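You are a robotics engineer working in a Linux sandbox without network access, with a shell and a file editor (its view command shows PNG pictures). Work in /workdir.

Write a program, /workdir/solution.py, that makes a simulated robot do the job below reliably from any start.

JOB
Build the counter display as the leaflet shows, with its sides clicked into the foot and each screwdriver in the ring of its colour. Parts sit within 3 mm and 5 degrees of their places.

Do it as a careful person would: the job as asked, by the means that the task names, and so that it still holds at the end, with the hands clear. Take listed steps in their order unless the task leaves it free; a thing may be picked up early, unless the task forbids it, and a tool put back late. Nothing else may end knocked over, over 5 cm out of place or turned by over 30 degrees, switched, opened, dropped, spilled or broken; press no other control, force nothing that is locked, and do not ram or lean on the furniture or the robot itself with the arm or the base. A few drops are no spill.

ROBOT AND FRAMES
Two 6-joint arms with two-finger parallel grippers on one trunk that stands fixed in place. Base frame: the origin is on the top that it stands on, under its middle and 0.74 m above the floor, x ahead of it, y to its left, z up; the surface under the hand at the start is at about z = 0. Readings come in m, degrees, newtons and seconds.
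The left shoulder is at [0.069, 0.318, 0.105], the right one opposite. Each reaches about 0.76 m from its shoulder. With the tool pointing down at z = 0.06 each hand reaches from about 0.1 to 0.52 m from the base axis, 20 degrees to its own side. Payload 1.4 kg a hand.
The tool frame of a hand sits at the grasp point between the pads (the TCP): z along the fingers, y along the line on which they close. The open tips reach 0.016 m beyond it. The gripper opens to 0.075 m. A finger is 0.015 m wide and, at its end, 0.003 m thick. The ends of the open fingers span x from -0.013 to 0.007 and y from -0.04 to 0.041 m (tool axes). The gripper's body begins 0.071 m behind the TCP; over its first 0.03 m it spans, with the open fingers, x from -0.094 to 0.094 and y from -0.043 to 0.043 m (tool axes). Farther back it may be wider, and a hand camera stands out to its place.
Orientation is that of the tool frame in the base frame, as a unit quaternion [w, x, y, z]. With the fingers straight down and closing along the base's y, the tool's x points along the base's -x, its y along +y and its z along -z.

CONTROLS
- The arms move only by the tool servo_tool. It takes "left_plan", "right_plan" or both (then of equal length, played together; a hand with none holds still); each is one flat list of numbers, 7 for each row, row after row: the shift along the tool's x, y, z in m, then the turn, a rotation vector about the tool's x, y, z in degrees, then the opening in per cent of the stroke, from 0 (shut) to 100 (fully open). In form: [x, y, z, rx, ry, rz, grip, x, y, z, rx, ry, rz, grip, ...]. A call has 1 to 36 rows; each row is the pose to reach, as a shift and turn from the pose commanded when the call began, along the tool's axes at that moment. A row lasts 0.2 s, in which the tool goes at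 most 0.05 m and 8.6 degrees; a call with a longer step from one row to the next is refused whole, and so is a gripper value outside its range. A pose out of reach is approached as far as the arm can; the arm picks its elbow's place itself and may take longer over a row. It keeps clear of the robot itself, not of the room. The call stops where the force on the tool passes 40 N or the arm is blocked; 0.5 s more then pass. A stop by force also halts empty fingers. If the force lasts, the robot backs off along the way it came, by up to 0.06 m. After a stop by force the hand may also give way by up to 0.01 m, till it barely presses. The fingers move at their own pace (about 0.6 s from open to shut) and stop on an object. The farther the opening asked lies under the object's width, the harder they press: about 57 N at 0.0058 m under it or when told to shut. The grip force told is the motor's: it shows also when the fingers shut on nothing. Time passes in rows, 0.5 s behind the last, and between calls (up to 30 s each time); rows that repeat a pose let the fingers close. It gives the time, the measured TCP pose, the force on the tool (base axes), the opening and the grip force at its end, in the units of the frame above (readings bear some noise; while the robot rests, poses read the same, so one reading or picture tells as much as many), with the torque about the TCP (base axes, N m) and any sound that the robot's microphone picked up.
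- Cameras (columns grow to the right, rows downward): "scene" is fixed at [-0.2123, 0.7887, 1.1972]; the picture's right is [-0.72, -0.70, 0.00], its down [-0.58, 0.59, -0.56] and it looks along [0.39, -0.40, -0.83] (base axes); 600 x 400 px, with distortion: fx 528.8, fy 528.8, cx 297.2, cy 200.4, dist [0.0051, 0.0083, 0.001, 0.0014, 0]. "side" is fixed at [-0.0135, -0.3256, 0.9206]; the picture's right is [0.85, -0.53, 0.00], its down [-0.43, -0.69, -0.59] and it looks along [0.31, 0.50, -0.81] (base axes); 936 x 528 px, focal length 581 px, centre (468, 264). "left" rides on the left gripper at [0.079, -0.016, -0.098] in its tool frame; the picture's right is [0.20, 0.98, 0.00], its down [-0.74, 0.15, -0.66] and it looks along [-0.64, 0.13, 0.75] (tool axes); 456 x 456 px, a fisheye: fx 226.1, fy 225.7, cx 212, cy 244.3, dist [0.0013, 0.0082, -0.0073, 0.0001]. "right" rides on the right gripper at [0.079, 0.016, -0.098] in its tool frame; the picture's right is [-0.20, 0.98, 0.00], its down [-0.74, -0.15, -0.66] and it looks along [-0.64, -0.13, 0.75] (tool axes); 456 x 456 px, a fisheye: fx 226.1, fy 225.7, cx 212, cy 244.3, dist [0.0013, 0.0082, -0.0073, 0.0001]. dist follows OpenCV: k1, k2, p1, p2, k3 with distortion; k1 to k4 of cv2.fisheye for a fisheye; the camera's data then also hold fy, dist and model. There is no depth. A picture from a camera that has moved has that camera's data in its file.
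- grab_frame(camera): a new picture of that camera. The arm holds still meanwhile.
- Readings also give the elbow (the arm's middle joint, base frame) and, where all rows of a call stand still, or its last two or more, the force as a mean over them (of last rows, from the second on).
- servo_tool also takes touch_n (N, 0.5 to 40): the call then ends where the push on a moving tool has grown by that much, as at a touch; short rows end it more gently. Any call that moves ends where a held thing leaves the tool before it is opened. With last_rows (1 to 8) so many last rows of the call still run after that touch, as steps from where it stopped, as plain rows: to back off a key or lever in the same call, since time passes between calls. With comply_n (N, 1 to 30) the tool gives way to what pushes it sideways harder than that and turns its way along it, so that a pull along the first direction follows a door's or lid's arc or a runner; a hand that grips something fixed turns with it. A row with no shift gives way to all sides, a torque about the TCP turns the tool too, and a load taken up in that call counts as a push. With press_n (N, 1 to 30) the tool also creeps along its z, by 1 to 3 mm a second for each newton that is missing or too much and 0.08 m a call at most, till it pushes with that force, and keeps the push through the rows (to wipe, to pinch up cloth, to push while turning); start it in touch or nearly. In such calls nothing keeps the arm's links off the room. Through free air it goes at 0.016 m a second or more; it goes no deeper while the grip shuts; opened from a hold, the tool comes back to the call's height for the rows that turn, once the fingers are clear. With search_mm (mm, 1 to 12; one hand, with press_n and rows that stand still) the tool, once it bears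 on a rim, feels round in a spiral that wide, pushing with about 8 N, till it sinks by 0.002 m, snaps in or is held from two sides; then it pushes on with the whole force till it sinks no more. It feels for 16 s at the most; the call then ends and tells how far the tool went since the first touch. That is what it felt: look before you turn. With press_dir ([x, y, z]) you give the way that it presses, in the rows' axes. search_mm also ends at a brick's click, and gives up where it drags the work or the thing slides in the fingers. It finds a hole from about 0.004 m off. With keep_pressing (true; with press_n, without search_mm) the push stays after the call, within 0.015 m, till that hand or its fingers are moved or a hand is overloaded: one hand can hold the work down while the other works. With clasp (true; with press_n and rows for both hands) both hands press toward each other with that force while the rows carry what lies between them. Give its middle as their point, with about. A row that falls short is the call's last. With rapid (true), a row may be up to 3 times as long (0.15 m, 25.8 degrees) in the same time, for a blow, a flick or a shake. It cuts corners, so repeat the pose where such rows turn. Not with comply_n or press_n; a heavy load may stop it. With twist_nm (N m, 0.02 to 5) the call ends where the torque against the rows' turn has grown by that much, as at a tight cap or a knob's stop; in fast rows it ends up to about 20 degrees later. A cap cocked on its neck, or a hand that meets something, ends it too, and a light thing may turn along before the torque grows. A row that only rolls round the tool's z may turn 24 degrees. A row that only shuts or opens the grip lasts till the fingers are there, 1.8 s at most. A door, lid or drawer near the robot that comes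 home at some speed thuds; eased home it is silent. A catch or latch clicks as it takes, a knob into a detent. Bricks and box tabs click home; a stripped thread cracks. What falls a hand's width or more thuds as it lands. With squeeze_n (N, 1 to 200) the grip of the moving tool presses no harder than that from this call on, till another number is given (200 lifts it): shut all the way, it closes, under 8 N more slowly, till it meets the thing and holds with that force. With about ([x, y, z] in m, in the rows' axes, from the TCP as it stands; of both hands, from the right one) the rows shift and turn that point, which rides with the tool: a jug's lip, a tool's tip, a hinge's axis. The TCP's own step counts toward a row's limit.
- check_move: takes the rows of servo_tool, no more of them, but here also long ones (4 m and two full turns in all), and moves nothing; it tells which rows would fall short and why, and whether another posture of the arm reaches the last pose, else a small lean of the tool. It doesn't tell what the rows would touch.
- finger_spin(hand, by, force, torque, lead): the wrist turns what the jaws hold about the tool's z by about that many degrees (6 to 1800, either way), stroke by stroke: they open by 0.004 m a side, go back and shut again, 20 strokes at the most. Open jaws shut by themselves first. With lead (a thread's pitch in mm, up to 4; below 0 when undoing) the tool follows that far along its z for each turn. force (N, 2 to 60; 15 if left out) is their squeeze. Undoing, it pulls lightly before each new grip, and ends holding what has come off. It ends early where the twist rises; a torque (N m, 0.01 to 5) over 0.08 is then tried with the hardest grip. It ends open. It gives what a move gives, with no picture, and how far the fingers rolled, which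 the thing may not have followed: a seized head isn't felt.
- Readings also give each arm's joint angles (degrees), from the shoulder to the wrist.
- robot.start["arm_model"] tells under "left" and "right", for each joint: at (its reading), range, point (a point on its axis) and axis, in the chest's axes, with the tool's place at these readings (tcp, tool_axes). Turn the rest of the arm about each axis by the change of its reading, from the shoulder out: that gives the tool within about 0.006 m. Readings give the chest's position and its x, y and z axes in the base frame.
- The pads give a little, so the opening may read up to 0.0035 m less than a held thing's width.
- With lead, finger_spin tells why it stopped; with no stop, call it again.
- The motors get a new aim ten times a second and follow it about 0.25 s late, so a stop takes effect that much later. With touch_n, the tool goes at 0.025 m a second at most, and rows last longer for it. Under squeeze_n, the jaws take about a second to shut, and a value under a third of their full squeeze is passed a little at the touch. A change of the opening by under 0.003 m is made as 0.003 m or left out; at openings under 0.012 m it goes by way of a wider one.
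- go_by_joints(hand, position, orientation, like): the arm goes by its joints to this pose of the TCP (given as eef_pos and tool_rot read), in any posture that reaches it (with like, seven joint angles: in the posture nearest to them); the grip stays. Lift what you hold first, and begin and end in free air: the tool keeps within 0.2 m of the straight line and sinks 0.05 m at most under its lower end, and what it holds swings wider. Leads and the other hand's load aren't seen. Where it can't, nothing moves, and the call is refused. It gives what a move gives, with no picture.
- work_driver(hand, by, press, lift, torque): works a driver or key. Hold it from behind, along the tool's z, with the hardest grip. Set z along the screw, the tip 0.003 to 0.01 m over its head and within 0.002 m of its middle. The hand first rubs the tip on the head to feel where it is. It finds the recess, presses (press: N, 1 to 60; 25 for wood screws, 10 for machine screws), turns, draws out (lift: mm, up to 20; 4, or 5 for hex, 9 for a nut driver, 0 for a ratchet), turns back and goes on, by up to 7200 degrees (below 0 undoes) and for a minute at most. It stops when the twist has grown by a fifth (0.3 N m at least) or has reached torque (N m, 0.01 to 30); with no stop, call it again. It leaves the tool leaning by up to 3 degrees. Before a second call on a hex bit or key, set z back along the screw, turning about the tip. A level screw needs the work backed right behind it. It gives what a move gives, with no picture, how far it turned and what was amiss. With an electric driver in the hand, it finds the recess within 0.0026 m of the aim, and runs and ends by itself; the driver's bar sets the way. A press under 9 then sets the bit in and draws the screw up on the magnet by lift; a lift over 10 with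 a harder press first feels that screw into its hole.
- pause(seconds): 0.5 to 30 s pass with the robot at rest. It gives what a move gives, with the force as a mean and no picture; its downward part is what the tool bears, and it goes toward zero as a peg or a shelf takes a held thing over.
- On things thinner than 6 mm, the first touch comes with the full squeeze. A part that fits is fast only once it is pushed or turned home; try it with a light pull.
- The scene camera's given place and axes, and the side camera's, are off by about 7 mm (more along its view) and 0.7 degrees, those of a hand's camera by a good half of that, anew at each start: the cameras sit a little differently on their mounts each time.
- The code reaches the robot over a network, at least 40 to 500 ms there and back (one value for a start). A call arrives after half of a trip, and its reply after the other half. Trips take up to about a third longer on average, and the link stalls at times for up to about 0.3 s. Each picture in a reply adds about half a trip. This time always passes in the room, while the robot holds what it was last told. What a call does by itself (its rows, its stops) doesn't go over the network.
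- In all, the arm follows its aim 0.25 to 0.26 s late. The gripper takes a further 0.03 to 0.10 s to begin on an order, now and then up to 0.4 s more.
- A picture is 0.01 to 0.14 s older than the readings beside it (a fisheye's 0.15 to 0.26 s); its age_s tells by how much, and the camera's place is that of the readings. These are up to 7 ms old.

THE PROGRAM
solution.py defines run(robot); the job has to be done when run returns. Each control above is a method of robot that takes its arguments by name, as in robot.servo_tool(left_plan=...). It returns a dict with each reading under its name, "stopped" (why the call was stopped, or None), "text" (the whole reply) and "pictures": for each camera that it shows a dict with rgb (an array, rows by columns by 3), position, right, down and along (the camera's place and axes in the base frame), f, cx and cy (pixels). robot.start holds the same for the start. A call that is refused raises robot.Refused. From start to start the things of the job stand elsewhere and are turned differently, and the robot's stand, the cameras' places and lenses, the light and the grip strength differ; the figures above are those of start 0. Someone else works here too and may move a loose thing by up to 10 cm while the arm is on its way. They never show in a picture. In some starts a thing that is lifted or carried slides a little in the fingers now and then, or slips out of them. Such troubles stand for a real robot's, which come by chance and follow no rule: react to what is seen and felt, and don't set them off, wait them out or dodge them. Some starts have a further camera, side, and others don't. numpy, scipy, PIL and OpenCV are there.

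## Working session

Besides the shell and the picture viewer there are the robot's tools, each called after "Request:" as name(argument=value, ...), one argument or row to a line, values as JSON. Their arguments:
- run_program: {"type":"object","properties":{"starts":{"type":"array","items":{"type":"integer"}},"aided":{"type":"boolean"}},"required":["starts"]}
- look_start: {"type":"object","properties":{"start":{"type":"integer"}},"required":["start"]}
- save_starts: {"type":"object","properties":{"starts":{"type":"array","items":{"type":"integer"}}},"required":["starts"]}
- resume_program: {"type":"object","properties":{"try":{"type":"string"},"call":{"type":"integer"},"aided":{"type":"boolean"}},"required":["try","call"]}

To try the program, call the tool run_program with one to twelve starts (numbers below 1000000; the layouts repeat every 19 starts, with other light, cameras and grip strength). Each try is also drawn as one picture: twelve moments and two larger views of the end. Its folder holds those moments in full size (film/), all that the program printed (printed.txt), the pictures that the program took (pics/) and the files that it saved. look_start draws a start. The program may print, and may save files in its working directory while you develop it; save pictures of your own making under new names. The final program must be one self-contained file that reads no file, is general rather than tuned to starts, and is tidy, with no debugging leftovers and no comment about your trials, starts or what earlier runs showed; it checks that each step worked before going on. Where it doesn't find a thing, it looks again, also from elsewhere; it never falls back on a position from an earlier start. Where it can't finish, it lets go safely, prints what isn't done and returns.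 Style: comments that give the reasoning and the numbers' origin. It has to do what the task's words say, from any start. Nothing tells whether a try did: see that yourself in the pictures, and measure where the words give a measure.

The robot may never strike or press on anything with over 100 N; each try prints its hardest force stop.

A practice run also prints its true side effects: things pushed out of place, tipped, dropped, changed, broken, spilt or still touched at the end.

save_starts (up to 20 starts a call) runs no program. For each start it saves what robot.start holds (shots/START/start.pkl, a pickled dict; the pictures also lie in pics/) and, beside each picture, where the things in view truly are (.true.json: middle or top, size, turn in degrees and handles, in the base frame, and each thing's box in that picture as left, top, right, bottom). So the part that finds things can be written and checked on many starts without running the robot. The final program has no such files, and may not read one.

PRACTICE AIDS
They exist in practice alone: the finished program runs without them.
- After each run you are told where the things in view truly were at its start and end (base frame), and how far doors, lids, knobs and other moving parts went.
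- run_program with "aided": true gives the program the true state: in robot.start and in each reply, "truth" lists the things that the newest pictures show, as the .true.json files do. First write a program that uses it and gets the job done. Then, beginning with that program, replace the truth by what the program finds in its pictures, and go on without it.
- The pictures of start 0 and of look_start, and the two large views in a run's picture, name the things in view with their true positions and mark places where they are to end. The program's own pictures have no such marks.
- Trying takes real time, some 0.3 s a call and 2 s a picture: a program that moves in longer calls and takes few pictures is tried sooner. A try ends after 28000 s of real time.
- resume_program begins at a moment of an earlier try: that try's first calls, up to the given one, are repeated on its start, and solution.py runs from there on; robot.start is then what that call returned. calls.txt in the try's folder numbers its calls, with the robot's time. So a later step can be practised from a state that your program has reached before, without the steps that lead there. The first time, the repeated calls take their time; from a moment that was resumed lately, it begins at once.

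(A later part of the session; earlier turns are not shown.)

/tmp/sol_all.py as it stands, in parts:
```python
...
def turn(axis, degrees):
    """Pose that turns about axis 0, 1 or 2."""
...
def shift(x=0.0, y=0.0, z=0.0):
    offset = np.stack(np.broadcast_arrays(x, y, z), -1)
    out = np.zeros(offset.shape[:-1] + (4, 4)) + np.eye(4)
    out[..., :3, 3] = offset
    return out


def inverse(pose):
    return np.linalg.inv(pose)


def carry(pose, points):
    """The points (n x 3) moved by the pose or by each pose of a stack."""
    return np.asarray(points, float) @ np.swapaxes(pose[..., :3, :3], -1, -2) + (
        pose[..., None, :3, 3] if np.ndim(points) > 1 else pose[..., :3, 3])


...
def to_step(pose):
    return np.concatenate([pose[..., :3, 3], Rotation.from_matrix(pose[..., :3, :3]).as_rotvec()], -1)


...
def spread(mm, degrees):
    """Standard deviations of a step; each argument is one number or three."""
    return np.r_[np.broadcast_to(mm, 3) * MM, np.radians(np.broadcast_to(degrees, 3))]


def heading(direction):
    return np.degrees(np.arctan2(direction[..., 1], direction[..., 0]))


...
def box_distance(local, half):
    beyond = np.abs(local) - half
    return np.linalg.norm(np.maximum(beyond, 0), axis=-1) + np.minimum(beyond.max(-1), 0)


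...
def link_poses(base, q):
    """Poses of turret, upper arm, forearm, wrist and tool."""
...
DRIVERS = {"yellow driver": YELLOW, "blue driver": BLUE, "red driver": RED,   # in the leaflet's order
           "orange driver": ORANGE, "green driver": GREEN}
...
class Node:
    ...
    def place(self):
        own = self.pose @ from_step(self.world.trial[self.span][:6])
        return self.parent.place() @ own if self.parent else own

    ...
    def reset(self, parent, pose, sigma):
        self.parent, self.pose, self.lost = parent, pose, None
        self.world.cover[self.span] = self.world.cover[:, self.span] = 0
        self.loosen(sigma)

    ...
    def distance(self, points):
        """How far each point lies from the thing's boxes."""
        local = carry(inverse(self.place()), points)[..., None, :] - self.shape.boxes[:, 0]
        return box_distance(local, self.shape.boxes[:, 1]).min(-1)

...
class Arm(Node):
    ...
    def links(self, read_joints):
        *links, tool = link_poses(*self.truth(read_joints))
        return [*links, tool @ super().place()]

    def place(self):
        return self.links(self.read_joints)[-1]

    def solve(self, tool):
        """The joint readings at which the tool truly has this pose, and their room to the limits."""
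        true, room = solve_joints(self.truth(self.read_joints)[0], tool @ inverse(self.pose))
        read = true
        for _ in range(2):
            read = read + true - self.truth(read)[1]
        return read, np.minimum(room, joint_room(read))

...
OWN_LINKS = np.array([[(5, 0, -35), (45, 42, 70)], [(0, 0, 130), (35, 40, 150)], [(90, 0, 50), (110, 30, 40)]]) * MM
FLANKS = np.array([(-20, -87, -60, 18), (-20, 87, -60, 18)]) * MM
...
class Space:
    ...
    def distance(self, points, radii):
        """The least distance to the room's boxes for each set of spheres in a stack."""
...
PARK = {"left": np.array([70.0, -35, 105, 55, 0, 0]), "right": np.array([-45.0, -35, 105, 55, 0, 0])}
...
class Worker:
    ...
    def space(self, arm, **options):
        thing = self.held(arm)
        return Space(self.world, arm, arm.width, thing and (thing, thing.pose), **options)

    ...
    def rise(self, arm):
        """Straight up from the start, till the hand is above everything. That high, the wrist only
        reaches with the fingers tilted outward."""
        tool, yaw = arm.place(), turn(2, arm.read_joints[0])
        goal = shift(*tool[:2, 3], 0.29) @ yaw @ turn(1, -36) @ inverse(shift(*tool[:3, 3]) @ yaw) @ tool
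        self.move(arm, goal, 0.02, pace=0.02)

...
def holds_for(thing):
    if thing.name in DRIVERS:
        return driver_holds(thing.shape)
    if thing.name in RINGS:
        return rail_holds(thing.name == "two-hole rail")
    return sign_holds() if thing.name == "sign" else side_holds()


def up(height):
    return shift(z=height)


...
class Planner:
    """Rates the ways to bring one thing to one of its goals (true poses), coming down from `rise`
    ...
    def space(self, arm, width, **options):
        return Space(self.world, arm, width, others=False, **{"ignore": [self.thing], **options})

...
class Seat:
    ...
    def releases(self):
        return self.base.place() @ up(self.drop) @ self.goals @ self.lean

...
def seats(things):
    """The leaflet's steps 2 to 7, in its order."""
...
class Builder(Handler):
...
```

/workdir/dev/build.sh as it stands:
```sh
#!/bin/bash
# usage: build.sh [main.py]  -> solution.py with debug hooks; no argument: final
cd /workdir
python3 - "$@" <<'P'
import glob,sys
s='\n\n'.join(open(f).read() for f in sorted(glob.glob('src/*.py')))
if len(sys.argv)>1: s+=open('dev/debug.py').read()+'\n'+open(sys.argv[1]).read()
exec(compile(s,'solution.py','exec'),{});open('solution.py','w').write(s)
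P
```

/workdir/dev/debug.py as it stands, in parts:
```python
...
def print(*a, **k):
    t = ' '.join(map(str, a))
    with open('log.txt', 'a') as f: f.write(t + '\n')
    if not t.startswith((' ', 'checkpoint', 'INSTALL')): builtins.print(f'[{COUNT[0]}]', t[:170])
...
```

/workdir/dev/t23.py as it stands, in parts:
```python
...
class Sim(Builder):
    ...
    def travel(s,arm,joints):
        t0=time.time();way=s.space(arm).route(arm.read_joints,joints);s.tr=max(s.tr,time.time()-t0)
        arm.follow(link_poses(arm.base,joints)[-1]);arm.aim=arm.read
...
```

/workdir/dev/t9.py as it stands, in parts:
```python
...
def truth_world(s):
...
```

```bash
cd /workdir; sleep 240; cat /tmp/t23.out; cat dev/debug.py
```

```text
5  fir:l1.0(32,a8,e19) sec:r1.0(29,a20,e20) thr:l1.0(23,a14,e7) two:l1.0(26,a44,e16) sig:r1.0(26,a26,e24) yel:l~0.8(23,a10,e27) blu:l0.7(34,a17,e31) red:l~0.9(25,a9,e31) ora:l1.0(22,a12,e26) gre:l1.0(24,a6,e23) route 3s all 38s
18  fir:r1.0(27,a12,e22) sec:r1.0(27,a17,e29) thr:l1.0(28,a29,e26) two:l_l1.0(30,a27,e23) sig:r>l1.0(24,a32,e33) yel:r1.0(27,a7,e28) blu:l0.8(33,a19,e32) red:l~1.0(33,a25,e32) ora:FAIL(no hand can take the orange driver where it is) gre:l~1.0(24,a3,e24) route 3s all 35s
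2  fir:l1.0(26,a14,e22) sec:l1.0(29,a14,e25) thr:l0.7(28,a40,e7) two:l1.0(32,a46,e26) sig:l>r1.0(19,a7,e12) yel:l0.7(27,a8,e25) blu:l0.4(24,a4,e30) red:l0.8(30,a6,e30) ora:l_l0.8(21,a3,e32) gre:l_l1.0(21,a1,e13) route 9s all 57s


# ---- development only ----
import pickle, time, sys
np.set_printoptions(precision=2, suppress=True, linewidth=200)
import builtins
def print(*a, **k):
    t = ' '.join(map(str, a))
    with open('log.txt', 'a') as f: f.write(t + '\n')
    if not t.startswith((' ', 'checkpoint', 'INSTALL')): builtins.print(f'[{COUNT[0]}]', t[:170])
def mmdeg(T): return to_step(T) * [1e3, 1e3, 1e3, 57.3, 57.3, 57.3]
def draw(picture, sights, scale=2, gamma=.8):
    im = (255 * (picture.data['rgb'] / 255.) ** gamma).astype('uint8')[..., ::-1]
    im = cv2.resize(im, None, fx=scale, fy=scale, interpolation=cv2.INTER_CUBIC)
    eye = picture.camera.place()
    for s in sights:
        px, _ = s.project(eye)
        ok = (np.abs(((s.found - px) * s.normals).sum(1)) < 1.2) & (s.clear > .2)
        for p, o in zip(px, ok):
            q = ((p + .5) * scale - 1).round().astype(int)
            if 0 <= q[0] < im.shape[1] - 1 and 0 <= q[1] < im.shape[0] - 1: im[q[1]:q[1] + 2, q[0]:q[0] + 2] = (0, 255, 0) if o else (0, 0, 255)
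    return im
def short(n): return n.replace('-hole rail', '').replace(' driver', '').replace(' side', '')
_look, _snap, _play = Worker.look, Worker.snap, Worker.play
COUNT = [0, 0]
def snap(self, name):
    COUNT[1] += 1
    return _snap(self, name)
def look(self, name, picture=None):
    picture = picture or self.snap(name)
    before = picture.camera.place(); saved = self.world.save()
    out = _look(self, name, picture)
    COUNT[0] += 1
    print(f'  look {COUNT[0]} {name} c{COUNT[1]} t{LAST[0]["time"]:.0f}', mmdeg(inverse(before) @ picture.camera.place()).round(1),
          ' '.join(f'{short(t.name)}:{s.support:.2f}/{s.worth.sum():.0f}' for t, s in out[1].items()), flush=True)
    if SAVE:
        cv2.imwrite(f'look{COUNT[0]:03d}.jpg', draw(picture, out[1].values()), [cv2.IMWRITE_JPEG_QUALITY, 88])
        plain = ([{k: (('node', self.world.nodes.index(v)) if isinstance(v, Node) else v) for k, v in d.items() if k not in ('world', 'shape')} for d in saved[0]], saved[1].astype('float32'))
        pickle.dump((name, picture.data, plain), open(f'look{COUNT[0]:03d}.pkl', 'wb'))
    return out
LAST = [{'time': 0}]
class Spy:
    def __init__(s, robot): s.robot, s.start, s.Refused = robot, robot.start, robot.Refused
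    def grab_frame(s, **k): return s.robot.grab_frame(**k)
    def servo_tool(s, **k):
        COUNT[1] += 1
        r = LAST[0] = s.robot.servo_tool(**k); h = list(k)[0][:-5]
        if r['stopped'] or r.get('heard'): print('   call', COUNT[1], r['stopped'], r.get('heard'), 'F', r[h + '_force'], 'w', r[h + '_width'])
        return r
_init = Worker.__init__
def init(self, robot):
    if hasattr(robot, 'Refused'): pickle.dump(dict(robot.start), open('start.pkl', 'wb'))
    _init(self, Spy(robot) if hasattr(robot, 'Refused') else robot)
Worker.__init__ = init
def force(arm): return np.array(LAST[0][arm.name + '_force'])
_find = World.find
def find(self, picture, thing, low, high, mark=0):
    out = _find(self, picture, thing, low, high, mark)
    if out > mark: print('     found', short(thing.name), round(out, 2), (thing.place()[:3, 3] * 1e3).round())
    return out
World.find = find
Worker.look, Worker.snap = look, snap
SAVE = True
def show(self):
    for t in self.things.values():
        if t.pose is None: print('  ', t.name, 'MISSING'); continue
        p = t.place(); J = adjoint(inverse(p)) @ t.slope(); sd = np.sqrt(np.diag(J @ self.world.cover @ J.T)) * [1e3, 1e3, 1e3, 57, 57, 57]
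        print('  ', short(t.name), (p[:3, 3] * 1e3).round(0), round(float(heading(-p[:3, 2] if t.name in DRIVERS else p[:3, 0]))), sd.round(1))
    for a in self.arms.values(): print('  ', a.name, np.degrees(a.errors[:12]), a.errors[12:] * [1e3, 1e3, 1e3, 57, 57, 57])
def checkpoint(self, name):
    saved = self.world.save()
    plain = ([{k: (('node', self.world.nodes.index(v)) if isinstance(v, Node) else v) for k, v in d.items() if k not in ('world', 'shape')} for d in saved[0]], saved[1])
    pickle.dump((plain, self.grips, self.world.breadth), open(name + '.ck', 'wb')); print('checkpoint', name, 'call', COUNT[1], 'time', LAST[0]['time'])
def revive(world, plain):
    world.restore(([{k: (world.nodes[v[1]] if isinstance(v, tuple) and v[0] == 'node' else v) for k, v in d.items()} for d in plain[0]], plain[1].astype(float)))
def resume(cls, robot, run, name):
    import glob
    d = sorted(glob.glob(f'/workdir/runs/{run}*'), key=len)[0]
    class R: pass
    r = R(); r.start = pickle.load(open(f'{d}/start.pkl', 'rb'))
    self = cls(r); self.robot = Spy(robot); pickle.dump(r.start, open('start.pkl', 'wb'))
    plain, self.grips, self.world.breadth = pickle.load(open(f'{d}/{name}.ck', 'rb')); revive(self.world, plain)
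    return self
def wrapm(cls, name, before=None, after=None):
    old = getattr(cls, name)
    def new(self, *a, **k):
        if before: before(self, *a)
        out = old(self, *a, **k)
        if after: after(self, out, *a)
        return out
    setattr(cls, name, new)
def holdtext(h): return f'at {(h[:3,3]*1e3).round(0)} z {h[:3,2]} x {h[:3,0]}'
wrapm(Planner, 'pick', None, lambda s, o: print(' PICK', s.thing.name, o[0].name, holdtext(o[1])))
wrapm(Planner, 'meeting', None, lambda s, o, *a: print(' MEET', o[0].round(), holdtext(o[1])))
wrapm(Handler, 'lay_down', lambda s, t, sp, h: print(' LAY', t.name, sp[:3, 3]))
wrapm(Handler, 'search', lambda s, t: print(' SEARCH', t.name))
def _cl(s, o, arm, t, hold): s.hold0 = hold; print('   clamp w', arm.width, mmdeg(t.pose @ hold).round(1))
wrapm(Handler, 'clamp', None, _cl)
wrapm(Handler, 'inspect', None, lambda s, o, arm, *a: print('     in hand w', arm.width, mmdeg(s.held(arm).pose @ getattr(s, 'hold0', inverse(s.held(arm).pose))).round(1)))
wrapm(World, 'refit', None, lambda s, o, p, t, *a: print('     refit', t.name, round(o, 2)))
SEAT = [None]
def seattext(): return str((SEAT[0].offsets() * 1e3).ravel().round(1)) + ' rot ' + str(mmdeg(inverse(SEAT[0].goal) @ inverse(SEAT[0].base.place()) @ SEAT[0].part.place())[3:].round(1))
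wrapm(Builder, 'insert', lambda s, seat: SEAT.__setitem__(0, seat))
def _in(s, seat): SEAT[0] = seat; print('INSTALL', seat.part.name, 't', LAST[0]['time'], 'call', COUNT[1])
def _done(s, o, seat): print(' DONE', seat.part.name, seattext()); checkpoint(s, short(seat.part.name))
wrapm(Builder, 'install', _in, _done)
wrapm(Worker, 'bear', None, lambda s, o, arm, tool, *f: SEAT[0] and SEAT[0].part.pose is not None and print('     bear', f, seattext(), 'F', force(arm)))
wrapm(Builder, 'face_front', None, lambda s, o: (show(s), checkpoint(s, 'front')))
wrapm(Builder, 'post', None, lambda s, o, seat: checkpoint(s, short(seat.part.name) + '_above'))
wrapm(Builder, 'sight_in', None, lambda s, o, seat: print('     seen', seattext()))
wrapm(Builder, 'confirm', None, lambda s, o, seat, *a: print('     confirm', seattext()))
wrapm(Builder, 'press', lambda s, *a: print(' PRESS', a[1]))
wrapm(Builder, 'review', lambda s: print(' REVIEW'))
wrapm(Builder, 'release', lambda s, seat: checkpoint(s, short(seat.part.name) + '_in'))
wrapm(World, 'find_near', None, lambda s, o, p, t, *a: o and t.name == 'foot' and print(' FOOT MOVED'))
wrapm(Builder, 'slide', lambda s, way: print(' SLIDE', [(*(p[:2,3]*1e3).round().tolist(), round(heading(p[:3,0]))) for p in way[[0,3,-4,-1]]]), lambda s, o, way: print(' SLID', s.things['foot'].place()[:2,3]*1e3, heading(s.things['foot'].place()[:3,0])))
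wrapm(Handler, 'examine', None, lambda s, o, arm, t, *a: t.name == 'foot' and print('     foot', t.place()[:2,3]*1e3, heading(t.place()[:3,0]).round(1), 'w', arm.width, 'hand', mmdeg(inverse(t.place() @ a[1]) @ arm.place()).round(1), 'F', force(arm)))
wrapm(Builder, 'drag', None, lambda s, o, arm, pose, hold: print('     drag', mmdeg(inverse(pose) @ arm.place() @ inverse(hold)).round(1), round(s.friction, 1), force(arm)))
wrapm(Builder, 'outlook', None, lambda s, o, *a: print(' OUTLOOK', round(o, 2)))
wrapm(Builder, 'set_foot', None, lambda s, o: checkpoint(s, 'foot'))
```

```bash
cd /workdir; cat dev/t9.py; cat dev/lib.py; cat src/a_geometry.py | sed -n 60,181p
```

```text
from lib import *
def truth_world(s):
    st=start(s);w=Handler(Fake(st));P=true_poses(truth(s))
    if 'rest' not in P: P['rest']=P['second side']@inverse(IN_REST['second side'])
    if heading(P['foot'][:3,0])>150 or heading(P['foot'][:3,0])<-150: P['foot']=P['foot']@turn(2,180)
    if s%19==2: P['foot']=shift(.3,.33,0)
    P['leaflet']=shift(.53,P['foot'][1,3],0)@turn(1,LEAFLET_LEAN)
    for n,p in P.items(): w.things[n].reset(None,p,spread(.5,.4))
    ys=[p[1,3] for n,p in P.items() if n not in RINGS];w.world.breadth=(min(ys),max(ys))
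    for h,a in w.arms.items(): a.follow(link_poses(a.base,PARK[h])[-1])
    return w
def simulate(w,n,goals,rise,ignore=()):
    W=w.world;th=w.things[n];out=n[:3]+':';F=w.things['foot']
    try:
        for k in range(6):
            P=Planner(W,th,goals,rise,ignore)
            if th.parent in w.arms.values():
                arm=th.parent;r=P.places(arm,inverse(th.pose)[None])[0]
                if r.max()>.1: out+='%.1f'%r.max()+('t%d'%np.degrees(np.arcsin(-(goals[r.argmax()]@inverse(th.pose))[2,2])) if n in DRIVERS else '')+('c' if (goals[r.argmax()]@inverse(th.pose))[2,0]>0 and n in DRIVERS else '');break
                if n=='sign' or 'side' in n:
                    o=w.other(arm);q,hold=P.meeting(arm,o);th.reset(o,inverse(hold),spread(.1,.1));out+='>'+o.name[0]
                else:
                    sp=P.spot();th.reset(None,sp,spread(.1,.1));out+='_'
            else:
                arm,hold=P.pick();th.reset(arm,inverse(hold),spread(.1,.1));out+=arm.name[0]+('~' if n in DRIVERS and abs(hold[0,1])>.1 else '')
        else: out+='LOOP'
    except Trouble as e: out+='FAIL('+str(e)[:12]+')'
    th.reset(F,inverse(F.place())@goals[0],spread(.1,.1))
    return out
if __name__=='__main__':
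  for s in map(int,sys.argv[1:] or range(19)):
    w=truth_world(s);W=w.world;T=w.things;F=T['foot'].place();out=[];t0=time.time()
    do=lambda *a,**k: out.append(simulate(w,*a,**k))
    do('first side',(F@shift(0,.11,.026))[None],.035)
    do('second side',(F@shift(0,-.11,.026))[None],.035)
    for n,(x,z) in STEPS.items(): do(n,(F@shift(x*MM,0,(26+z)*MM))[None],.03,ignore=[T['three-hole rail']])
    do('sign',F@shift(.051,0,.162)@turn(2,np.array([0,180])),.043)
    for n,c in DRIVERS.items():
        r=[k for k in RINGS if c in RINGS[k]][0]
        do(n,T[r].place()@shift(0,RINGS[r][c]*MM,.014)@turn(2,np.arange(0,360,10)),T[n].shape.shaft+.012)
    print(s,F[:2,3],' '.join(out),'%.1fs'%(time.time()-t0),flush=True)
import time,glob,pickle,json,sys,os
src=''.join(open(f).read()+'\n\n' for f in sorted(glob.glob('/workdir/src/*.py')))
open('/tmp/sol_all.py','w').write(src)
exec(compile(src,'/tmp/sol_all.py','exec'))
np.set_printoptions(precision=2,suppress=True,linewidth=170)
def start(s): return pickle.load(open(f'/workdir/shots/{s}/start.pkl','rb'))
def truth(s):
    out=[]
    for k in (s,(s+19)%38):
        for f in sorted(glob.glob(f'/workdir/shots/{k}/pics/*.true.json')):
            if k!=s and False: continue
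            for t in json.load(open(f))['things']:
                if not any(o['name']==t['name'] and np.abs(np.subtract(o['centre'],t['centre'])).max()<.02 for o in out): out.append(t)
        break
    return out
def true_poses(tr):
    P={};sides=[]
    for t in tr:
        n=t['name'];c=np.array(t['centre']);y=t['yaw']
        if n=='display foot': P['foot']=shift(c[0],c[1],0)@turn(2,y+90)
        elif n.endswith('rail'): P[n]=shift(c[0],c[1],c[2]-.007)@turn(2,y+90)
        elif n=='slotted panel rest': P['rest']=shift(c[0],c[1],0)@turn(2,y+90)
        elif n=='display sign': P['sign']=shift(c[0],c[1],c[2]-.055)@turn(2,y+90)
        elif n=='stepped display side': sides.append(shift(c[0],c[1],c[2]-.076)@turn(2,y+90))
        elif n.endswith('screwdriver') and n.split()[0]+' driver' in DRIVERS and t['size'][2] in (.096,.2):
            st='stubby' in n
            # tip heading = yaw-90
            P[n.split()[0]+' driver']=shift(c[0],c[1],.0125)@turn(2,y-90)@turn(1,-90)@shift(z=-.008 if st else 0)
    sides.sort(key=lambda p:-p[1,3])
    for n,p in zip(('first side','second side'),sides): P[n]=p
    return P
def draw(picture,sights,scale=2,gamma=.8):
    im=(255*(picture.data['rgb']/255.)**gamma).astype('uint8')[...,::-1]
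    im=cv2.resize(im,None,fx=scale,fy=scale,interpolation=cv2.INTER_CUBIC)
    eye=picture.camera.place()
    for s in sights:
        px,_=s.project(eye)
        ok=np.ones(len(px),bool)
        if hasattr(s,'found'): ok=(np.abs(((s.found-px)*s.normals).sum(1))<1.2)&(s.clear>.2)
        for p,o in zip(px,ok):
            q=((p+.5)*scale-.5).round().astype(int)
            if 0<=q[0]<im.shape[1] and 0<=q[1]<im.shape[0]: im[q[1],q[0]]=(0,255,0) if o else (0,0,255); 
            if scale>=2 and 0<=q[0]<im.shape[1]-1 and 0<=q[1]<im.shape[0]-1: im[q[1]:q[1]+2,q[0]:q[0]+2]=im[q[1],q[0]]
    return im
def tile(ims,cols,out):
    h=max(i.shape[0] for i in ims);w=max(i.shape[1] for i in ims)
    o=[np.pad(i,((0,h-i.shape[0]),(0,w-i.shape[1]),(0,0))) for i in ims]
    while len(o)%cols:o.append(o[0]*0)
    cv2.imwrite(out,np.vstack([np.hstack(o[i:i+cols]) for i in range(0,len(o),cols)]))
def truth(s):
    out=[]
    for k in (s%19,s%19+19):
        for f in sorted(glob.glob(f'/workdir/shots/{k}/pics/*.true.json')):
            for t in json.load(open(f))['things']:
                if not any(o['name']==t['name'] and np.abs(np.subtract(o['centre'],t['centre'])).max()<.03 for o in out): out.append(t)
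    return out
def revive(world, plain):
    world.restore(([{k: (world.nodes[v[1]] if isinstance(v, tuple) and v[0] == 'node' else v) for k, v in d.items()} for d in plain[0]], plain[1].astype(float)))
def mmdeg(T): return to_step(T) * [1e3, 1e3, 1e3, 57.3, 57.3, 57.3]
class Fake:
    def __init__(s,st): s.start=st
def rundir(run): return sorted(glob.glob('/workdir/runs/'+run+'*'),key=len)[0]
def load_look(run,k,w=None):
    d=rundir(run);s0=int(d.split('start')[1].split('_')[0])%38
    w=w or Builder(Fake(pickle.load(open(d+'/start.pkl','rb')) if os.path.exists(d+'/start.pkl') else start(s0)))
    name,data,plain=pickle.load(open(f'{d}/look{k:03d}.pkl','rb'));revive(w.world,plain)
    pic=Picture(w.world.cameras[name],data);pic.balance(pic.camera.place())
    return w,name,pic
def _follow(self, read):
    self.read = read; self.read_joints = solve_joints(self.base, read)[0]; self.aim = read
Arm.follow = _follow
def load_ck(run,name):
    d=rundir(run);w=Builder(Fake(pickle.load(open(d+'/start.pkl','rb'))))
    plain,w.grips,w.world.breadth=pickle.load(open(f'{d}/{name}.ck','rb'));revive(w.world,plain)
    return w

def gap(a, b):
    """How far two poses lie apart: m and degrees."""
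    step = to_step(inverse(a) @ b)
    return np.linalg.norm(step[..., :3], axis=-1), np.degrees(np.linalg.norm(step[..., 3:], axis=-1))


def between(a, b, shares):
    """Poses on the straight way from a to b."""
    return a @ from_step(np.multiply.outer(shares, to_step(inverse(a) @ b)))


def adjoint(pose):
    """Takes a small step (see from_step) in the pose's own axes to one in the outer axes."""
    out = np.zeros((6, 6))
    out[:3, :3] = out[3:, 3:] = pose[:3, :3]
    out[:3, 3:] = np.cross(pose[:3, 3], pose[:3, :3].T).T
    return out


def spread(mm, degrees):
    """Standard deviations of a step; each argument is one number or three."""
    return np.r_[np.broadcast_to(mm, 3) * MM, np.radians(np.broadcast_to(degrees, 3))]


def heading(direction):
    return np.degrees(np.arctan2(direction[..., 1], direction[..., 0]))


def wrap(degrees):
    return (degrees + 180) % 360 - 180


def unit(vectors):
    return vectors / np.maximum(np.linalg.norm(vectors, axis=-1, keepdims=True), 1e-12)


def ramp(x, zero, one):
    return np.clip((x - zero) / (one - zero), 0, 1)


def box_distance(local, half):
    beyond = np.abs(local) - half
    return np.linalg.norm(np.maximum(beyond, 0), axis=-1) + np.minimum(beyond.max(-1), 0)


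def grid(*axes):
    """All combinations of the given values, one flat array for each argument."""
    return [a.ravel() for a in np.meshgrid(*axes, indexing="ij")]


# ---------------------------------------------------------------------------------------------
# Kinematics. Lengths and ranges are those of robot.start["arm_model"] with its joints put upright.
# Joints: base yaw, shoulder, elbow, wrist pitch, wrist yaw, roll, in the same sense for both arms.
# ---------------------------------------------------------------------------------------------

SHOULDER_OUT, UPPER_ARM, FOREARM, FOREARM_RISE, WRIST = 0.02, 0.264, 0.245, 0.06, 0.074
WRIST_TO_TCP = shift(0.044, 0, 0.1663)
DOWN = turn(1, 180)
JOINT_LOW = np.array([-148.0, -88, 2, -88, -88, -118])
JOINT_HIGH = np.array([148.0, 118, 175, 88, 88, 118])


def link_poses(base, q):
    """Poses of turret, upper arm, forearm, wrist and tool."""
    turret = base @ turn(2, q[..., 0])
    upper = turret @ shift(SHOULDER_OUT) @ turn(1, q[..., 1])
    fore = upper @ shift(z=UPPER_ARM) @ turn(1, q[..., 2] - 90)
    wrist = fore @ shift(FOREARM, 0, FOREARM_RISE) @ turn(1, q[..., 3] - 90)
    tool = wrist @ shift(z=-WRIST) @ turn(0, -q[..., 4]) @ DOWN @ turn(2, q[..., 5]) @ WRIST_TO_TCP
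    return turret, upper, fore, wrist, tool


def joint_axes(base, q):
    """The steps of the tool in base axes (see from_step) for one radian of each joint: 6 x 6."""
    turret, upper, fore, wrist, tool = link_poses(base, q)
    centre = wrist @ shift(z=-WRIST)
    frames = [(turret, 2, 1), (upper, 1, 1), (fore, 1, 1), (wrist, 1, 1), (centre, 0, -1),
              (tool @ inverse(WRIST_TO_TCP), 2, 1)]
    return np.stack([sign * adjoint(frame)[:, 3 + axis] for frame, axis, sign in frames], 1)


def weight_torques(q):
    """Rough torques (N m) of the arm's own weight on its joints; only their trend matters."""
    shoulder, fore, pitch = np.radians(np.moveaxis(np.cumsum(q[..., 1:4], -1), -1, 0))
    yaw, roll = np.radians(q[..., 4]), np.radians(q[..., 5])
    on_pitch = np.sin(pitch) * (0.8 + 0.45 * np.cos(yaw))
    on_elbow = on_pitch + 4.0 * np.sin(fore) - 1.1 * np.cos(fore)
    return np.stack([0 * yaw, on_elbow + 7.2 * np.sin(shoulder), on_elbow, on_pitch, 0.45 * np.cos(pitch) * np.sin(yaw),
                     -0.07 * np.sin(pitch) * np.sin(roll)], -1)


def solve_joints(base, tool):
    """Joint angles (elbow up) for a tool pose, and the degrees left to the nearest limit."""
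    tool = inverse(base) @ tool
    centre = (tool @ inverse(WRIST_TO_TCP))[..., :3, 3]
    yaw = heading(centre)
    along = (turn(2, -yaw) @ tool)[..., :3, 2]
    wrist_yaw = -np.degrees(np.arcsin(np.clip(along[..., 1], -1, 1)))
    pitch = (np.arctan2(along[..., 0], along[..., 2]) + 0.5) % (2 * np.pi) - 0.5
    radius = np.hypot(centre[..., 0], centre[..., 1])
    out = radius - SHOULDER_OUT - WRIST * np.sin(pitch)
    up = centre[..., 2] - WRIST * np.cos(pitch)
    fore = np.hypot(FOREARM, FOREARM_RISE)
    cosine = (out ** 2 + up ** 2 - UPPER_ARM ** 2 - fore ** 2) / (2 * UPPER_ARM * fore)
    bend = np.arccos(np.clip(cosine, -1, 1))
    shoulder = np.degrees(np.arctan2(out, up) - np.arctan2(fore * np.sin(bend), UPPER_ARM + fore * np.cos(bend)))
    elbow = np.degrees(bend + np.arctan2(FOREARM_RISE, FOREARM))
    pitch = np.degrees(pitch)
    rest = inverse(turn(2, yaw) @ turn(1, pitch - 180) @ turn(0, -wrist_yaw) @ DOWN) @ tool
    q = np.stack([yaw, shoulder, elbow, pitch - shoulder - elbow, wrist_yaw, heading(rest[..., :3, 0])], -1)
    return q, np.where(cosine < 1, joint_room(q), -1.0)


def joint_room(q):
    """Degrees to the nearest limit. Postures near the singular ones (elbow stretched, wrist turned
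    square, wrist over the base axis) count as limits: small tool moves need wide joint moves there."""
    room = np.minimum(q - JOINT_LOW, JOINT_HIGH - q).min(-1)
    shoulder, fore, pitch = np.radians(np.moveaxis(np.cumsum(q[..., 1:4], -1), -1, 0))
    radius = (SHOULDER_OUT + UPPER_ARM * np.sin(shoulder) + FOREARM * np.sin(fore)
              - FOREARM_RISE * np.cos(fore) + WRIST * np.sin(pitch))
    return np.minimum.reduce([room, (q[..., 2] - 25) / 2, 78 - np.abs(q[..., 4]), (radius - 0.09) * 300])
```

```bash
cd /workdir/dev; cat > t60.py <<'E'
from t23 import *
s=int(sys.argv[1]);name=sys.argv[2]+' driver'
w=truth_world(s);T=w.things
for n,t in T.items(): print(n,t.place()[:3,3]*1e3, heading(-t.place()[:3,2]) if n in DRIVERS else heading(t.place()[:3,0]))
for seat in w.__class__ and seats(T):
    if seat.part.name==name: break
    seat.part.reset(seat.base,seat.goal,spread(.1,.1))
P=Planner(w.world,seat.part,seat.releases(),seat.rise)
H=P.holds
for arm in w.arms.values():
    tools=seat.part.place()@H.poses
    sp=P.space(arm,H.opening)
    q,room=arm.solve(tools)
    ok=room>2
    print(arm.name,'reach',ok.sum(),'of',len(ok))
    for k in np.flatnonzero(ok):
        res=[]
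        for tl in (tools[k],tools[k]@shift(z=-H.back),up(H.lift)@tools[k]):
            qq,rr=arm.solve(tl[None]);links=arm.links(qq)
            hand=np.vstack([sp.spheres[-1],FLANKS]);own=[]
            for link,(m,h) in zip(links,OWN_LINKS):
                d=box_distance(carry(inverse(link)@links[-1],hand[:,:3])-m,h)-hand[:,3]
                own.append((d[0,:-2].min()*1e3,d[0,-2:].min()*1e3))
            points=np.concatenate([carry(pose,s_[:,:3]) for pose,s_ in zip(links[1:],sp.spheres)],1);radii=np.concatenate(sp.spheres)[:,3]
            res.append((rr[0],sp.distance(points,radii)[0]*1e3,np.min(own,0)[0],np.min(own,0)[1]))
        r=np.min(res,0)
        if r[0]>2 and r[1]>-3: print(k,q[k].round(),r.round(1),'fits',P.fits[k].round(1),'wanted',P.wanted[:,k].round(1))
E
python3 t60.py 18 orange
```

```text
foot [345. -36.   0.] 1.0000000000000002
rest [ 357. -319.    0.] -1.0
leaflet [530. -36.   0.] 0.0
sign [ 356. -389.    5.] 89.0
first side [ 318. -248.   25.] -1.0
second side [ 317. -318.   25.] -1.0
three-hole rail [476. -19.   0.] 6.000000000000001
two-hole rail [144. -62.   0.] 162.0
yellow driver [366.  147.   12.5] 3.0000000000000004
blue driver [411.  297.   12.5] 16.0
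red driver [374.  214.   12.5] 7.0
orange driver [157.   277.58  12.5 ] -68.0
green driver [134.66 136.35  12.5 ] -107.0
left reach 27 of 48
0 [-40.   0. 145.  64. -15.  24.] [ 15.2  -0.4 -14.9 -13.3] fits 1.0 wanted [-4.6 -7.3]
1 [-32.   5. 141.  68. -10.  37.] [11.6  8.4 -4.9 -9.5] fits 1.0 wanted [-4.8 -7.5]
3 [-34. -15. 149.  63. -11.  32.] [ 16.2  -0.9  -7.2 -19.2] fits 1.0 wanted [-3.6 -5.9]
4 [-24.  -8. 144.  67.  -5.  45.] [ 12.7  22.1  -2.  -20.7] fits 1.0 wanted [-3.6 -6.1]
6 [-27. -27. 152.  63.  -7.  40.] [ 10.6   7.8  -8.8 -21.2] fits 1.0 wanted [-3.2 -4.2]
7 [-17. -16. 146.  66.   0.  53.] [ 13.1  22.5  -0.2 -25.5] fits 1.0 wanted [-3.7 -4.3]
9 [-17. -37. 153.  63.   0.  51.] [  4.7   8.2 -14.  -23.2] fits 1.0 wanted [-5.9 -3.6]
10 [ -7. -23. 147.  67.   6.  62.] [ 12.8  22.   -1.3 -28.4] fits 1.0 wanted [-6.1 -3.5]
13 [  5. -27. 148.  68.  13.  73.] [ 11.1  18.8  -3.4 -33. ] fits 1.0 wanted [-0.3 -0.3]
16 [ 18. -28. 148.  71.  21.  86.] [  8.3  15.2  -6.2 -39.5] fits 1.0 wanted [-0.6  0.6]
19 [ 28. -26. 148.  73.  26.  97.] [  5.9  12.5  -8.1 -44.9] fits 1.0 wanted [-0.3  1. ]
22 [ 36. -23. 148.  75.  29. 106.] [  3.8  10.1  -9.6 -49.8] fits 1.0 wanted [0.1 1. ]
28 [   5.  -23.  147.   75.  -15. -108.] [  5.   10.6  -9.8 -40.4] fits 1.0 wanted [-1.2 -1.4]
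31 [ 18. -27. 148.  72.  -9. -94.] [  7.8   9.1  -6.  -47.1] fits 1.0 wanted [-0.6 -1.1]
34 [ 32. -27. 149.  70.  -2. -80.] [  9.9   6.   -9.7 -54.8] fits 1.0 wanted [1.  0.2]
37 [ 44. -23. 150.  68.   4. -68.] [ 11.    5.6 -13.3 -54.4] fits 1.0 wanted [1. 1.]
40 [ 55. -16. 150.  67.  10. -57.] [ 11.6   1.  -16.  -50.3] fits 1.0 wanted [1. 1.]
43 [ 61. -10. 149.  67.  13. -51.] [ 12.   -2.8 -15.9 -46.9] fits 1.0 wanted [1. 1.]
right reach 1 of 48
```

```bash
cd /workdir; ls runs | tail -20; cat dev/x7.py; cat runs/026_start5/printed.txt | head -60; sed -n 1,60p src/b_shapes.py >/dev/null; grep -n "def arm_spheres" -A28 src/b_shapes.py
```

```text
019_start1
019_start9
020_start0
020_start1
020_start9
021_start9
022_start18
023_start1
023_start18
023_start2
024_start10
024_start18
024_start2
024_start4
024_start5
024_start6
024_start7
024_start8
025_start5
026_start5
import re
def run(robot):
    w = Builder(robot); rng = np.random.default_rng(1); out = []
    for hand, arm in w.arms.items():
        if arm.place()[2, 3] < 0.2: w.rise(arm)
        w.travel(arm, PARK[hand])
    for hand, arm in w.arms.items():
        for n in range(330 if hand == 'left' else 120):
            sgn = 1 if hand == 'left' else -1
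            while True:
                q = rng.uniform([-140, -70, 40, -60, -70, -110], [100, 80, 170, 85, 70, 110], (400, 6)) * [sgn, 1, 1, 1, 1, 1]
                P = link_poses(arm.base, q)[-1][:, :3, 3]
                near = (np.linalg.norm(P[:, :2] - arm.base[:2, 3], axis=1) < 0.13) if n % 2 else (np.linalg.norm(P[:, :2], axis=1) < 0.13)
                ok = near & (P[:, 2] > 0.01) & (P[:, 2] < 0.45) & (joint_room(q) > 2) & (P[:, 0] > -0.03)
                if ok.any(): break
            deep = q[ok][0]
            safe = deep.copy()
            if n % 2: safe[1:4] = [10, 90, 40]
            else: safe[0] = 0; safe[1:4] = [0, 95, 40]
            qs = np.vstack([np.linspace(arm.read_joints, safe, 9)[1:], safe + np.outer(1 - np.linspace(1, 0, 29)[1:] ** 1.5, deep - safe)])
            steps = to_step(inverse(arm.aim) @ link_poses(arm.base, qs)[-1])
            rows = np.c_[steps[:, :3], np.degrees(steps[:, 3:]), np.full(len(steps), 100.)]
            try: t = robot.check_move(**{hand + '_plan': rows.ravel().tolist()})['text']
            except robot.Refused as e: t = 'REFUSED ' + str(e)
            out.append((hand, qs, t))
    pickle.dump(out, open('probe.pkl', 'wb'))
    for o in out[:6]: print(o[2])
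[0] left hand would fall short: row 20 (row 20: joint 5 at its end (1 is at the shoulder); short by 0.022 m and 259.0 degrees; another posture of the arm reaches the last pos
[0] left hand would fall short: row 29, 30, 31, 32, 33, 34, 35, 36 (row 29: the arm would meet the robot's body; short by 0.009 m and 1.0 degrees; no clear posture reaches th
[0] every row is in reach
[0] left hand would fall short: row 8, 9, 10, 11, 12, 13, 14, 15, 16, 17, 18, 19, 20, 21, 22, 23, 24, 25, 26, 27, 28, 29, 30, 31, 32, 33, 34, 35, 36 (row 8: the arm would mee
[0] every row is in reach
[0] left hand would fall short: row 26, 27, 28, 29, 30, 31, 32, 33, 34, 35, 36 (row 26: joint 6 at its end (1 is at the shoulder); short by 0.007 m and 187.0 degrees; no clea
256:def arm_spheres(width):
257-    """Spheres (middle and radius, m) that fill the upper arm, forearm, wrist and hand."""
258-    upper = [(0, 0, z, 42) for z in (150, 210, 264)]
259-    fore = [(40, 0, 40, 38), *((x, 0, 60, 34) for x in (90, 130, 170, 210, 245))]
260-    wrist = [(0, 0, -40, 30), (0, 0, -74, 32), (45, 0, -74, 32), (75, 0, -74, 32)]
261-    hand = [(x, y, -82, 15) for x in (-80, -56, -32, -8) for y in (-30, -10, 10, 30)]
262-    hand += [(-44, 0, z, 30) for z in (-110, -135, -160)] + [(-80, 0, -103, 20)]
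263-    hand += [(x, 0, -126, 13) for x in (0, 20, 40, 60)]
264-    for side in (-1, 1):
265-        for z, back, thick in [(13.5, -6, 4), (7, -12, 4.5), (0, -18, 5.2), (-8, -25, 6.6), (-17, -33, 9),
266-                               (-27, -42, 13), (-39, -53, 18), (-52, -70, 23), (-63, -94, 22)]:
267-            hand += [(x, side * (width / MM + thick) / 2, z, thick / 2)
268-                     for x in np.linspace(back + thick / 2, 7.5 - thick / 2, 4)]
269-    return [np.array(spheres) * MM for spheres in (upper, fore, wrist, hand)]
```

```bash
cd /workdir; cat > dev/x8.py <<'E'
def run(robot):
    w = Builder(robot); out = []
    for hand, arm in w.arms.items():
        if arm.place()[2, 3] < 0.2: w.rise(arm)
        w.travel(arm, PARK[hand])
    arm = w.arms['left']; t = w.things['orange driver']
    place = shift(.157, .2776, .0125) @ turn(2, -68) @ turn(1, -90)
    place = shift(.157, .2776, 0) @ turn(2, -68) @ t.shape.stances[0][0]
    H = holds_for(t)
    for k, hold in enumerate(H.poses):
        tool = place @ hold
        q, room = arm.solve(np.array([tool @ shift(z=-H.back), tool, up(H.lift) @ tool]))
        if room.min() < 2: continue
        safe = q[0].copy(); safe[1:4] = [10, 90, 60]
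        qs = np.vstack([np.linspace(arm.read_joints, safe, 9)[1:], np.linspace(safe, q[0], 21)[1:], np.linspace(q[0], q[1], 5)[1:], np.linspace(q[1], q[2], 5)[1:]])
        steps = to_step(inverse(arm.aim) @ link_poses(arm.base, qs)[-1])
        rows = np.c_[steps[:, :3], np.degrees(steps[:, 3:]), np.full(len(steps), 60.)]
        r = robot.check_move(left_plan=rows.ravel().tolist())
        out.append((k, qs, r['text']))
        print('  ', k, q[1].round(), r['text'][:230])
    print(list(r))
    pickle.dump(out, open('probe.pkl', 'wb'))
E
dev/build.sh dev/x8.py; cd dev; python3 - <<'E'
from t23 import *
w=truth_world(18);t=w.things['orange driver']
print(t.place(), shift(.157, .2776, 0) @ turn(2, -68) @ t.shape.stances[0][0])
E
```

```text
[[ 0.    0.93 -0.37  0.16]
 [-0.    0.37  0.93  0.28]
 [ 1.    0.    0.    0.01]
 [ 0.    0.    0.    1.  ]] [[ 0.    0.93 -0.37  0.16]
 [-0.    0.37  0.93  0.28]
 [ 1.    0.    0.    0.01]
 [ 0.    0.    0.    1.  ]]
```

Request:
run_program(
  starts=[18],
)

```text
start 18: the program ran to its end; ended at 17 s after 31 calls; force stops 0; side effects: none; picture: runs/027_start18/film.png
truly, at the start (base frame, m): display foot middle [0.345, -0.036, 0.013], turned 91.0 degrees; display sign middle [0.356, -0.389, 0.06], turned -1.0 degrees; green stubby screwdriver middle [0.137, 0.144, 0.013], turned -17.0 degrees; orange stubby screwdriver middle [0.154, 0.285, 0.013], turned 22.0 degrees; two-hole rail middle [0.144, -0.062, 0.007], turned 72.0 degrees; red screwdriver middle [0.374, 0.214, 0.013], turned 97.0 degrees; blue screwdriver middle [0.411, 0.297, 0.013], turned 106.0 degrees; yellow screwdriver middle [0.366, 0.147, 0.013], turned 93.0 degrees; three-hole rail middle [0.476, -0.019, 0.007],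 turned -84.0 degrees; stepped display side middle [0.318, -0.248, 0.101], turned -91.0 degrees; stepped display side middle [0.317, -0.318, 0.101], turned -91.0 degrees; slotted panel rest middle [0.357, -0.319, 0.013], turned -91.0 degrees; yellow selector cam middle [0.265, -0.473, 0.029], turned -20.0 degrees; green grease tin middle [0.395, 0.52, 0.008], turned -90.0 degrees; yellow bit holder carton middle [0.245, 0.51, 0.008], turned 5.0 degrees; clear model cover middle [0.425, -0.57, 0.012], turned -90.0 degrees
truly, at the end (base frame, m): display foot middle [0.345, -0.036, 0.013], turned 91.0 degrees; display sign middle [0.356, -0.389, 0.06], turned -1.0 degrees; green stubby screwdriver middle [0.137, 0.144, 0.013], turned -17.0 degrees; orange stubby screwdriver middle [0.154, 0.285, 0.013], turned 22.0 degrees; two-hole rail middle [0.144, -0.062, 0.007], turned 72.0 degrees; red screwdriver middle [0.374, 0.214, 0.013], turned 97.0 degrees; blue screwdriver middle [0.411, 0.297, 0.013], turned 106.0 degrees; yellow screwdriver middle [0.366, 0.147, 0.013], turned 93.0 degrees; three-hole rail middle [0.476, -0.019, 0.007], turned -84.0 degrees; stepped display side middle [0.318, -0.248, 0.101], turned -91.0 degrees; stepped display side middle [0.317, -0.318, 0.101], turned -91.0 degrees; yellow selector cam middle [0.265, -0.473, 0.029], turned -20.0 degrees; yellow bit holder carton middle [0.245, 0.51, 0.008], turned 5.0 degrees; toothed ratchet wheel middle [0.275, -0.56, 0.025], turned -90.0 degrees; brown mailer right inner wall middle [0.25, 0.629, 0.002], turned to -0.0 degrees (shut 90.0, open 0.0); brown mailer right wall top middle [0.25, 0.66, 0.002], turned to -0.0 degrees (shut 90.0, open 0.0)
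truly, parts that move: brown mailer right inner wall turns from 90 (shut) to 0 (open) degrees: -0 at the start, -0 to -0 on the way, -0 at the end; brown mailer right wall top turns from 90 (shut) to 0 (open) degrees: -0 at the start, -0 to -0 on the way, -0 at the end; brown mailer right front ear turns from 90 (shut) to 0 (open) degrees: -0 at the start, -0 to -0 on the way, -0 at the end
[0] ['stopped', 'text', 'left hand would fall short', 'pictures']
```

```bash
cd /workdir; cat runs/027_start18/log.txt | cut -c1-260
```

```text
   0 [-40.   0. 145.  64. -15.  24.] left hand would fall short: row 29, 30, 31, 32, 33, 34, 35, 36 (row 29: the arm would meet the robot's body; short by 0.006 m and 0.0 degrees; no clear posture reaches the last pose from here; it does with the tool turned b
   1 [-32.   5. 141.  68. -10.  37.] left hand would fall short: row 31, 32, 33, 34, 35, 36 (row 31: the arm would meet the robot's body; short by 0.006 m and 0.0 degrees; no clear posture reaches the last pose from here; it does with the tool turned by [15.0,
   2 [-49.  -3. 148.  64. -21.  10.] left hand would fall short: row 26, 27, 28, 29, 30, 31, 32, 33, 34, 35, 36 (row 26: the arm would meet the robot's body; short by 0.016 m and 3.0 degrees; no clear posture reaches the last pose from here)
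   3 [-34. -15. 149.  63. -11.  32.] left hand would fall short: row 28, 29, 30, 31, 32, 33, 34, 35, 36 (row 28: the arm would meet the robot's body; short by 0.018 m and 2.0 degrees; no clear posture reaches the last pose from here; it does with the tool turn
   4 [-24.  -8. 144.  67.  -5.  45.] left hand would fall short: row 29, 30, 31, 32, 33, 34, 35, 36 (row 29: the arm would meet the robot's body; short by 0.01 m and 0.0 degrees; no clear posture reaches the last pose from here)
   5 [-47. -21. 152.  63. -19.  16.] left hand would fall short: row 25, 26, 27, 28, 29, 30, 31, 32, 33, 34, 35, 36 (row 25: the arm would meet the robot's body; short by 0.015 m and 2.0 degrees; no clear posture reaches the last pose from here)
   6 [-27. -27. 152.  63.  -7.  40.] left hand would fall short: row 27, 28, 29, 30, 31, 32, 33, 34, 35, 36 (row 27: the arm would meet the robot's body; short by 0.016 m and 1.0 degrees; no clear posture reaches the last pose from here)
   7 [-17. -16. 146.  66.   0.  53.] left hand would fall short: row 28, 29, 30, 31, 32, 33, 34, 35, 36 (row 28: the arm would meet the robot's body; short by 0.011 m and 1.0 degrees; no clear posture reaches the last pose from here)
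   8 [-43. -35. 155.  64. -16.  23.] left hand would fall short: row 25, 26, 27, 28, 29, 30, 31, 32, 33, 34, 35, 36 (row 25: the arm would meet the robot's body; short by 0.015 m and 1.0 degrees; no clear posture reaches the last pose from here)
   9 [-17. -37. 153.  63.   0.  51.] left hand would fall short: row 26, 27, 28, 29, 30, 31, 32, 33, 34, 35, 36 (row 26: the arm would meet the robot's body; short by 0.012 m and 1.0 degrees; no clear posture reaches the last pose from here)
   10 [ -7. -23. 147.  67.   6.  62.] left hand would fall short: row 28, 29, 30, 31, 32, 33, 34, 35, 36 (row 28: the arm would meet the robot's body; short by 0.018 m and 2.0 degrees; no clear posture reaches the last pose from here)
   13 [  5. -27. 148.  68.  13.  73.] left hand would fall short: row 27, 28, 29, 30, 31, 32, 33, 34, 35, 36 (row 27: the arm would meet the robot's body; short by 0.006 m and 1.0 degrees; no clear posture reaches the last pose from here)
   16 [ 18. -28. 148.  71.  21.  86.] left hand would fall short: row 27, 28, 29, 30, 31, 32, 33, 34, 35, 36 (row 27: the arm would meet the robot's body; short by 0.007 m and 1.0 degrees; no clear posture reaches the last pose from here)
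   19 [ 28. -26. 148.  73.  26.  97.] left hand would fall short: row 27, 28, 29, 30, 31, 32, 33, 34, 35, 36 (row 27: the arm would meet the robot's body; short by 0.006 m and 1.0 degrees; no clear posture reaches the last pose from here)
   22 [ 36. -23. 148.  75.  29. 106.] left hand would fall short: row 27, 28, 29, 30, 31, 32, 33, 34, 35, 36 (row 27: the arm would meet the robot's body; short by 0.007 m and 1.0 degrees; no clear posture reaches the last pose from here)
   28 [   5.  -23.  147.   75.  -15. -108.] left hand would fall short: row 28, 29, 30, 31, 32, 33, 34, 35, 36 (row 28: the arm would meet the robot's body; short by 0.016 m and 2.0 degrees; no clear posture reaches the last pose from here)
   31 [ 18. -27. 148.  72.  -9. -94.] left hand would fall short: row 27, 28, 29, 30, 31, 32, 33, 34, 35, 36 (row 27: the arm would meet the robot's body; short by 0.004 m and 0.0 degrees; no clear posture reaches the last pose from here)
   34 [ 32. -27. 149.  70.  -2. -80.] left hand would fall short: row 27, 28, 29, 30, 31, 32, 33, 34, 35, 36 (row 27: the arm would meet the robot's body; short by 0.007 m and 1.0 degrees; no clear posture reaches the last pose from here)
   37 [ 44. -23. 150.  68.   4. -68.] left hand would fall short: row 27, 28, 29, 30, 31, 32, 33, 34, 35, 36 (row 27: the arm would meet the robot's body; short by 0.007 m and 1.0 degrees; no clear posture reaches the last pose from here)
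   39 [ 65. -27. 155.  65.  15. -46.] left hand would fall short: row 25, 26, 27, 28, 29, 30, 31, 32, 33, 34, 35, 36 (row 25: the arm would meet the robot's body; short by 0.004 m and 0.0 degrees; no clear posture reaches the last pose from here)
   40 [ 55. -16. 150.  67.  10. -57.] left hand would fall short: row 27, 28, 29, 30, 31, 32, 33, 34, 35, 36 (row 27: the arm would meet the robot's body; short by 0.008 m and 1.0 degrees; no clear posture reaches the last pose from here)
   42 [ 70. -18. 155.  64.  18. -38.] left hand would fall short: row 26, 27, 28, 29, 30, 31, 32, 33, 34, 35, 36 (row 26: the arm would meet the robot's body; short by 0.016 m and 2.0 degrees; no clear posture reaches the last pose from here)
   43 [ 61. -10. 149.  67.  13. -51.] left hand would fall short: row 27, 28, 29, 30, 31, 32, 33, 34, 35, 36 (row 27: the arm would meet the robot's body; short by 0.009 m and 1.0 degrees; no clear posture reaches the last pose from here)
   44 [ 83. -25. 158.  66.  23. -22.] left hand would fall short: row 24, 25, 26, 27, 28, 29, 30, 31, 32, 33, 34, 35, 36 (row 24: the arm would meet the robot's body; short by 0.019 m and 2.0 degrees; no clear posture reaches the last pose from here)
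   45 [ 74. -10. 154.  63.  20. -33.] left hand would fall short: row 25, 26, 27, 28, 29, 30, 31, 32, 33, 34, 35, 36 (row 25: the arm would meet the robot's body; short by 0.005 m and 1.0 degrees; no clear posture reaches the last pose from here)
   46 [ 65.  -4. 149.  66.  15. -46.] left hand would fall short: row 27, 28, 29, 30, 31, 32, 33, 34, 35, 36 (row 27: the arm would meet the robot's body; short by 0.008 m and 1.0 degrees; no clear posture reaches the last pose from here)
   47 [ 85. -15. 157.  64.  25. -17.] left hand would fall short: row 23, 24, 25, 26, 27, 28, 29, 30, 31, 32, 33, 34, 35, 36 (row 23: the arm would meet the robot's body; short by 0.005 m and 1.0 degrees; no clear posture reaches the last pose from here)
['stopped', 'text', 'left hand would fall short', 'pictures']
```

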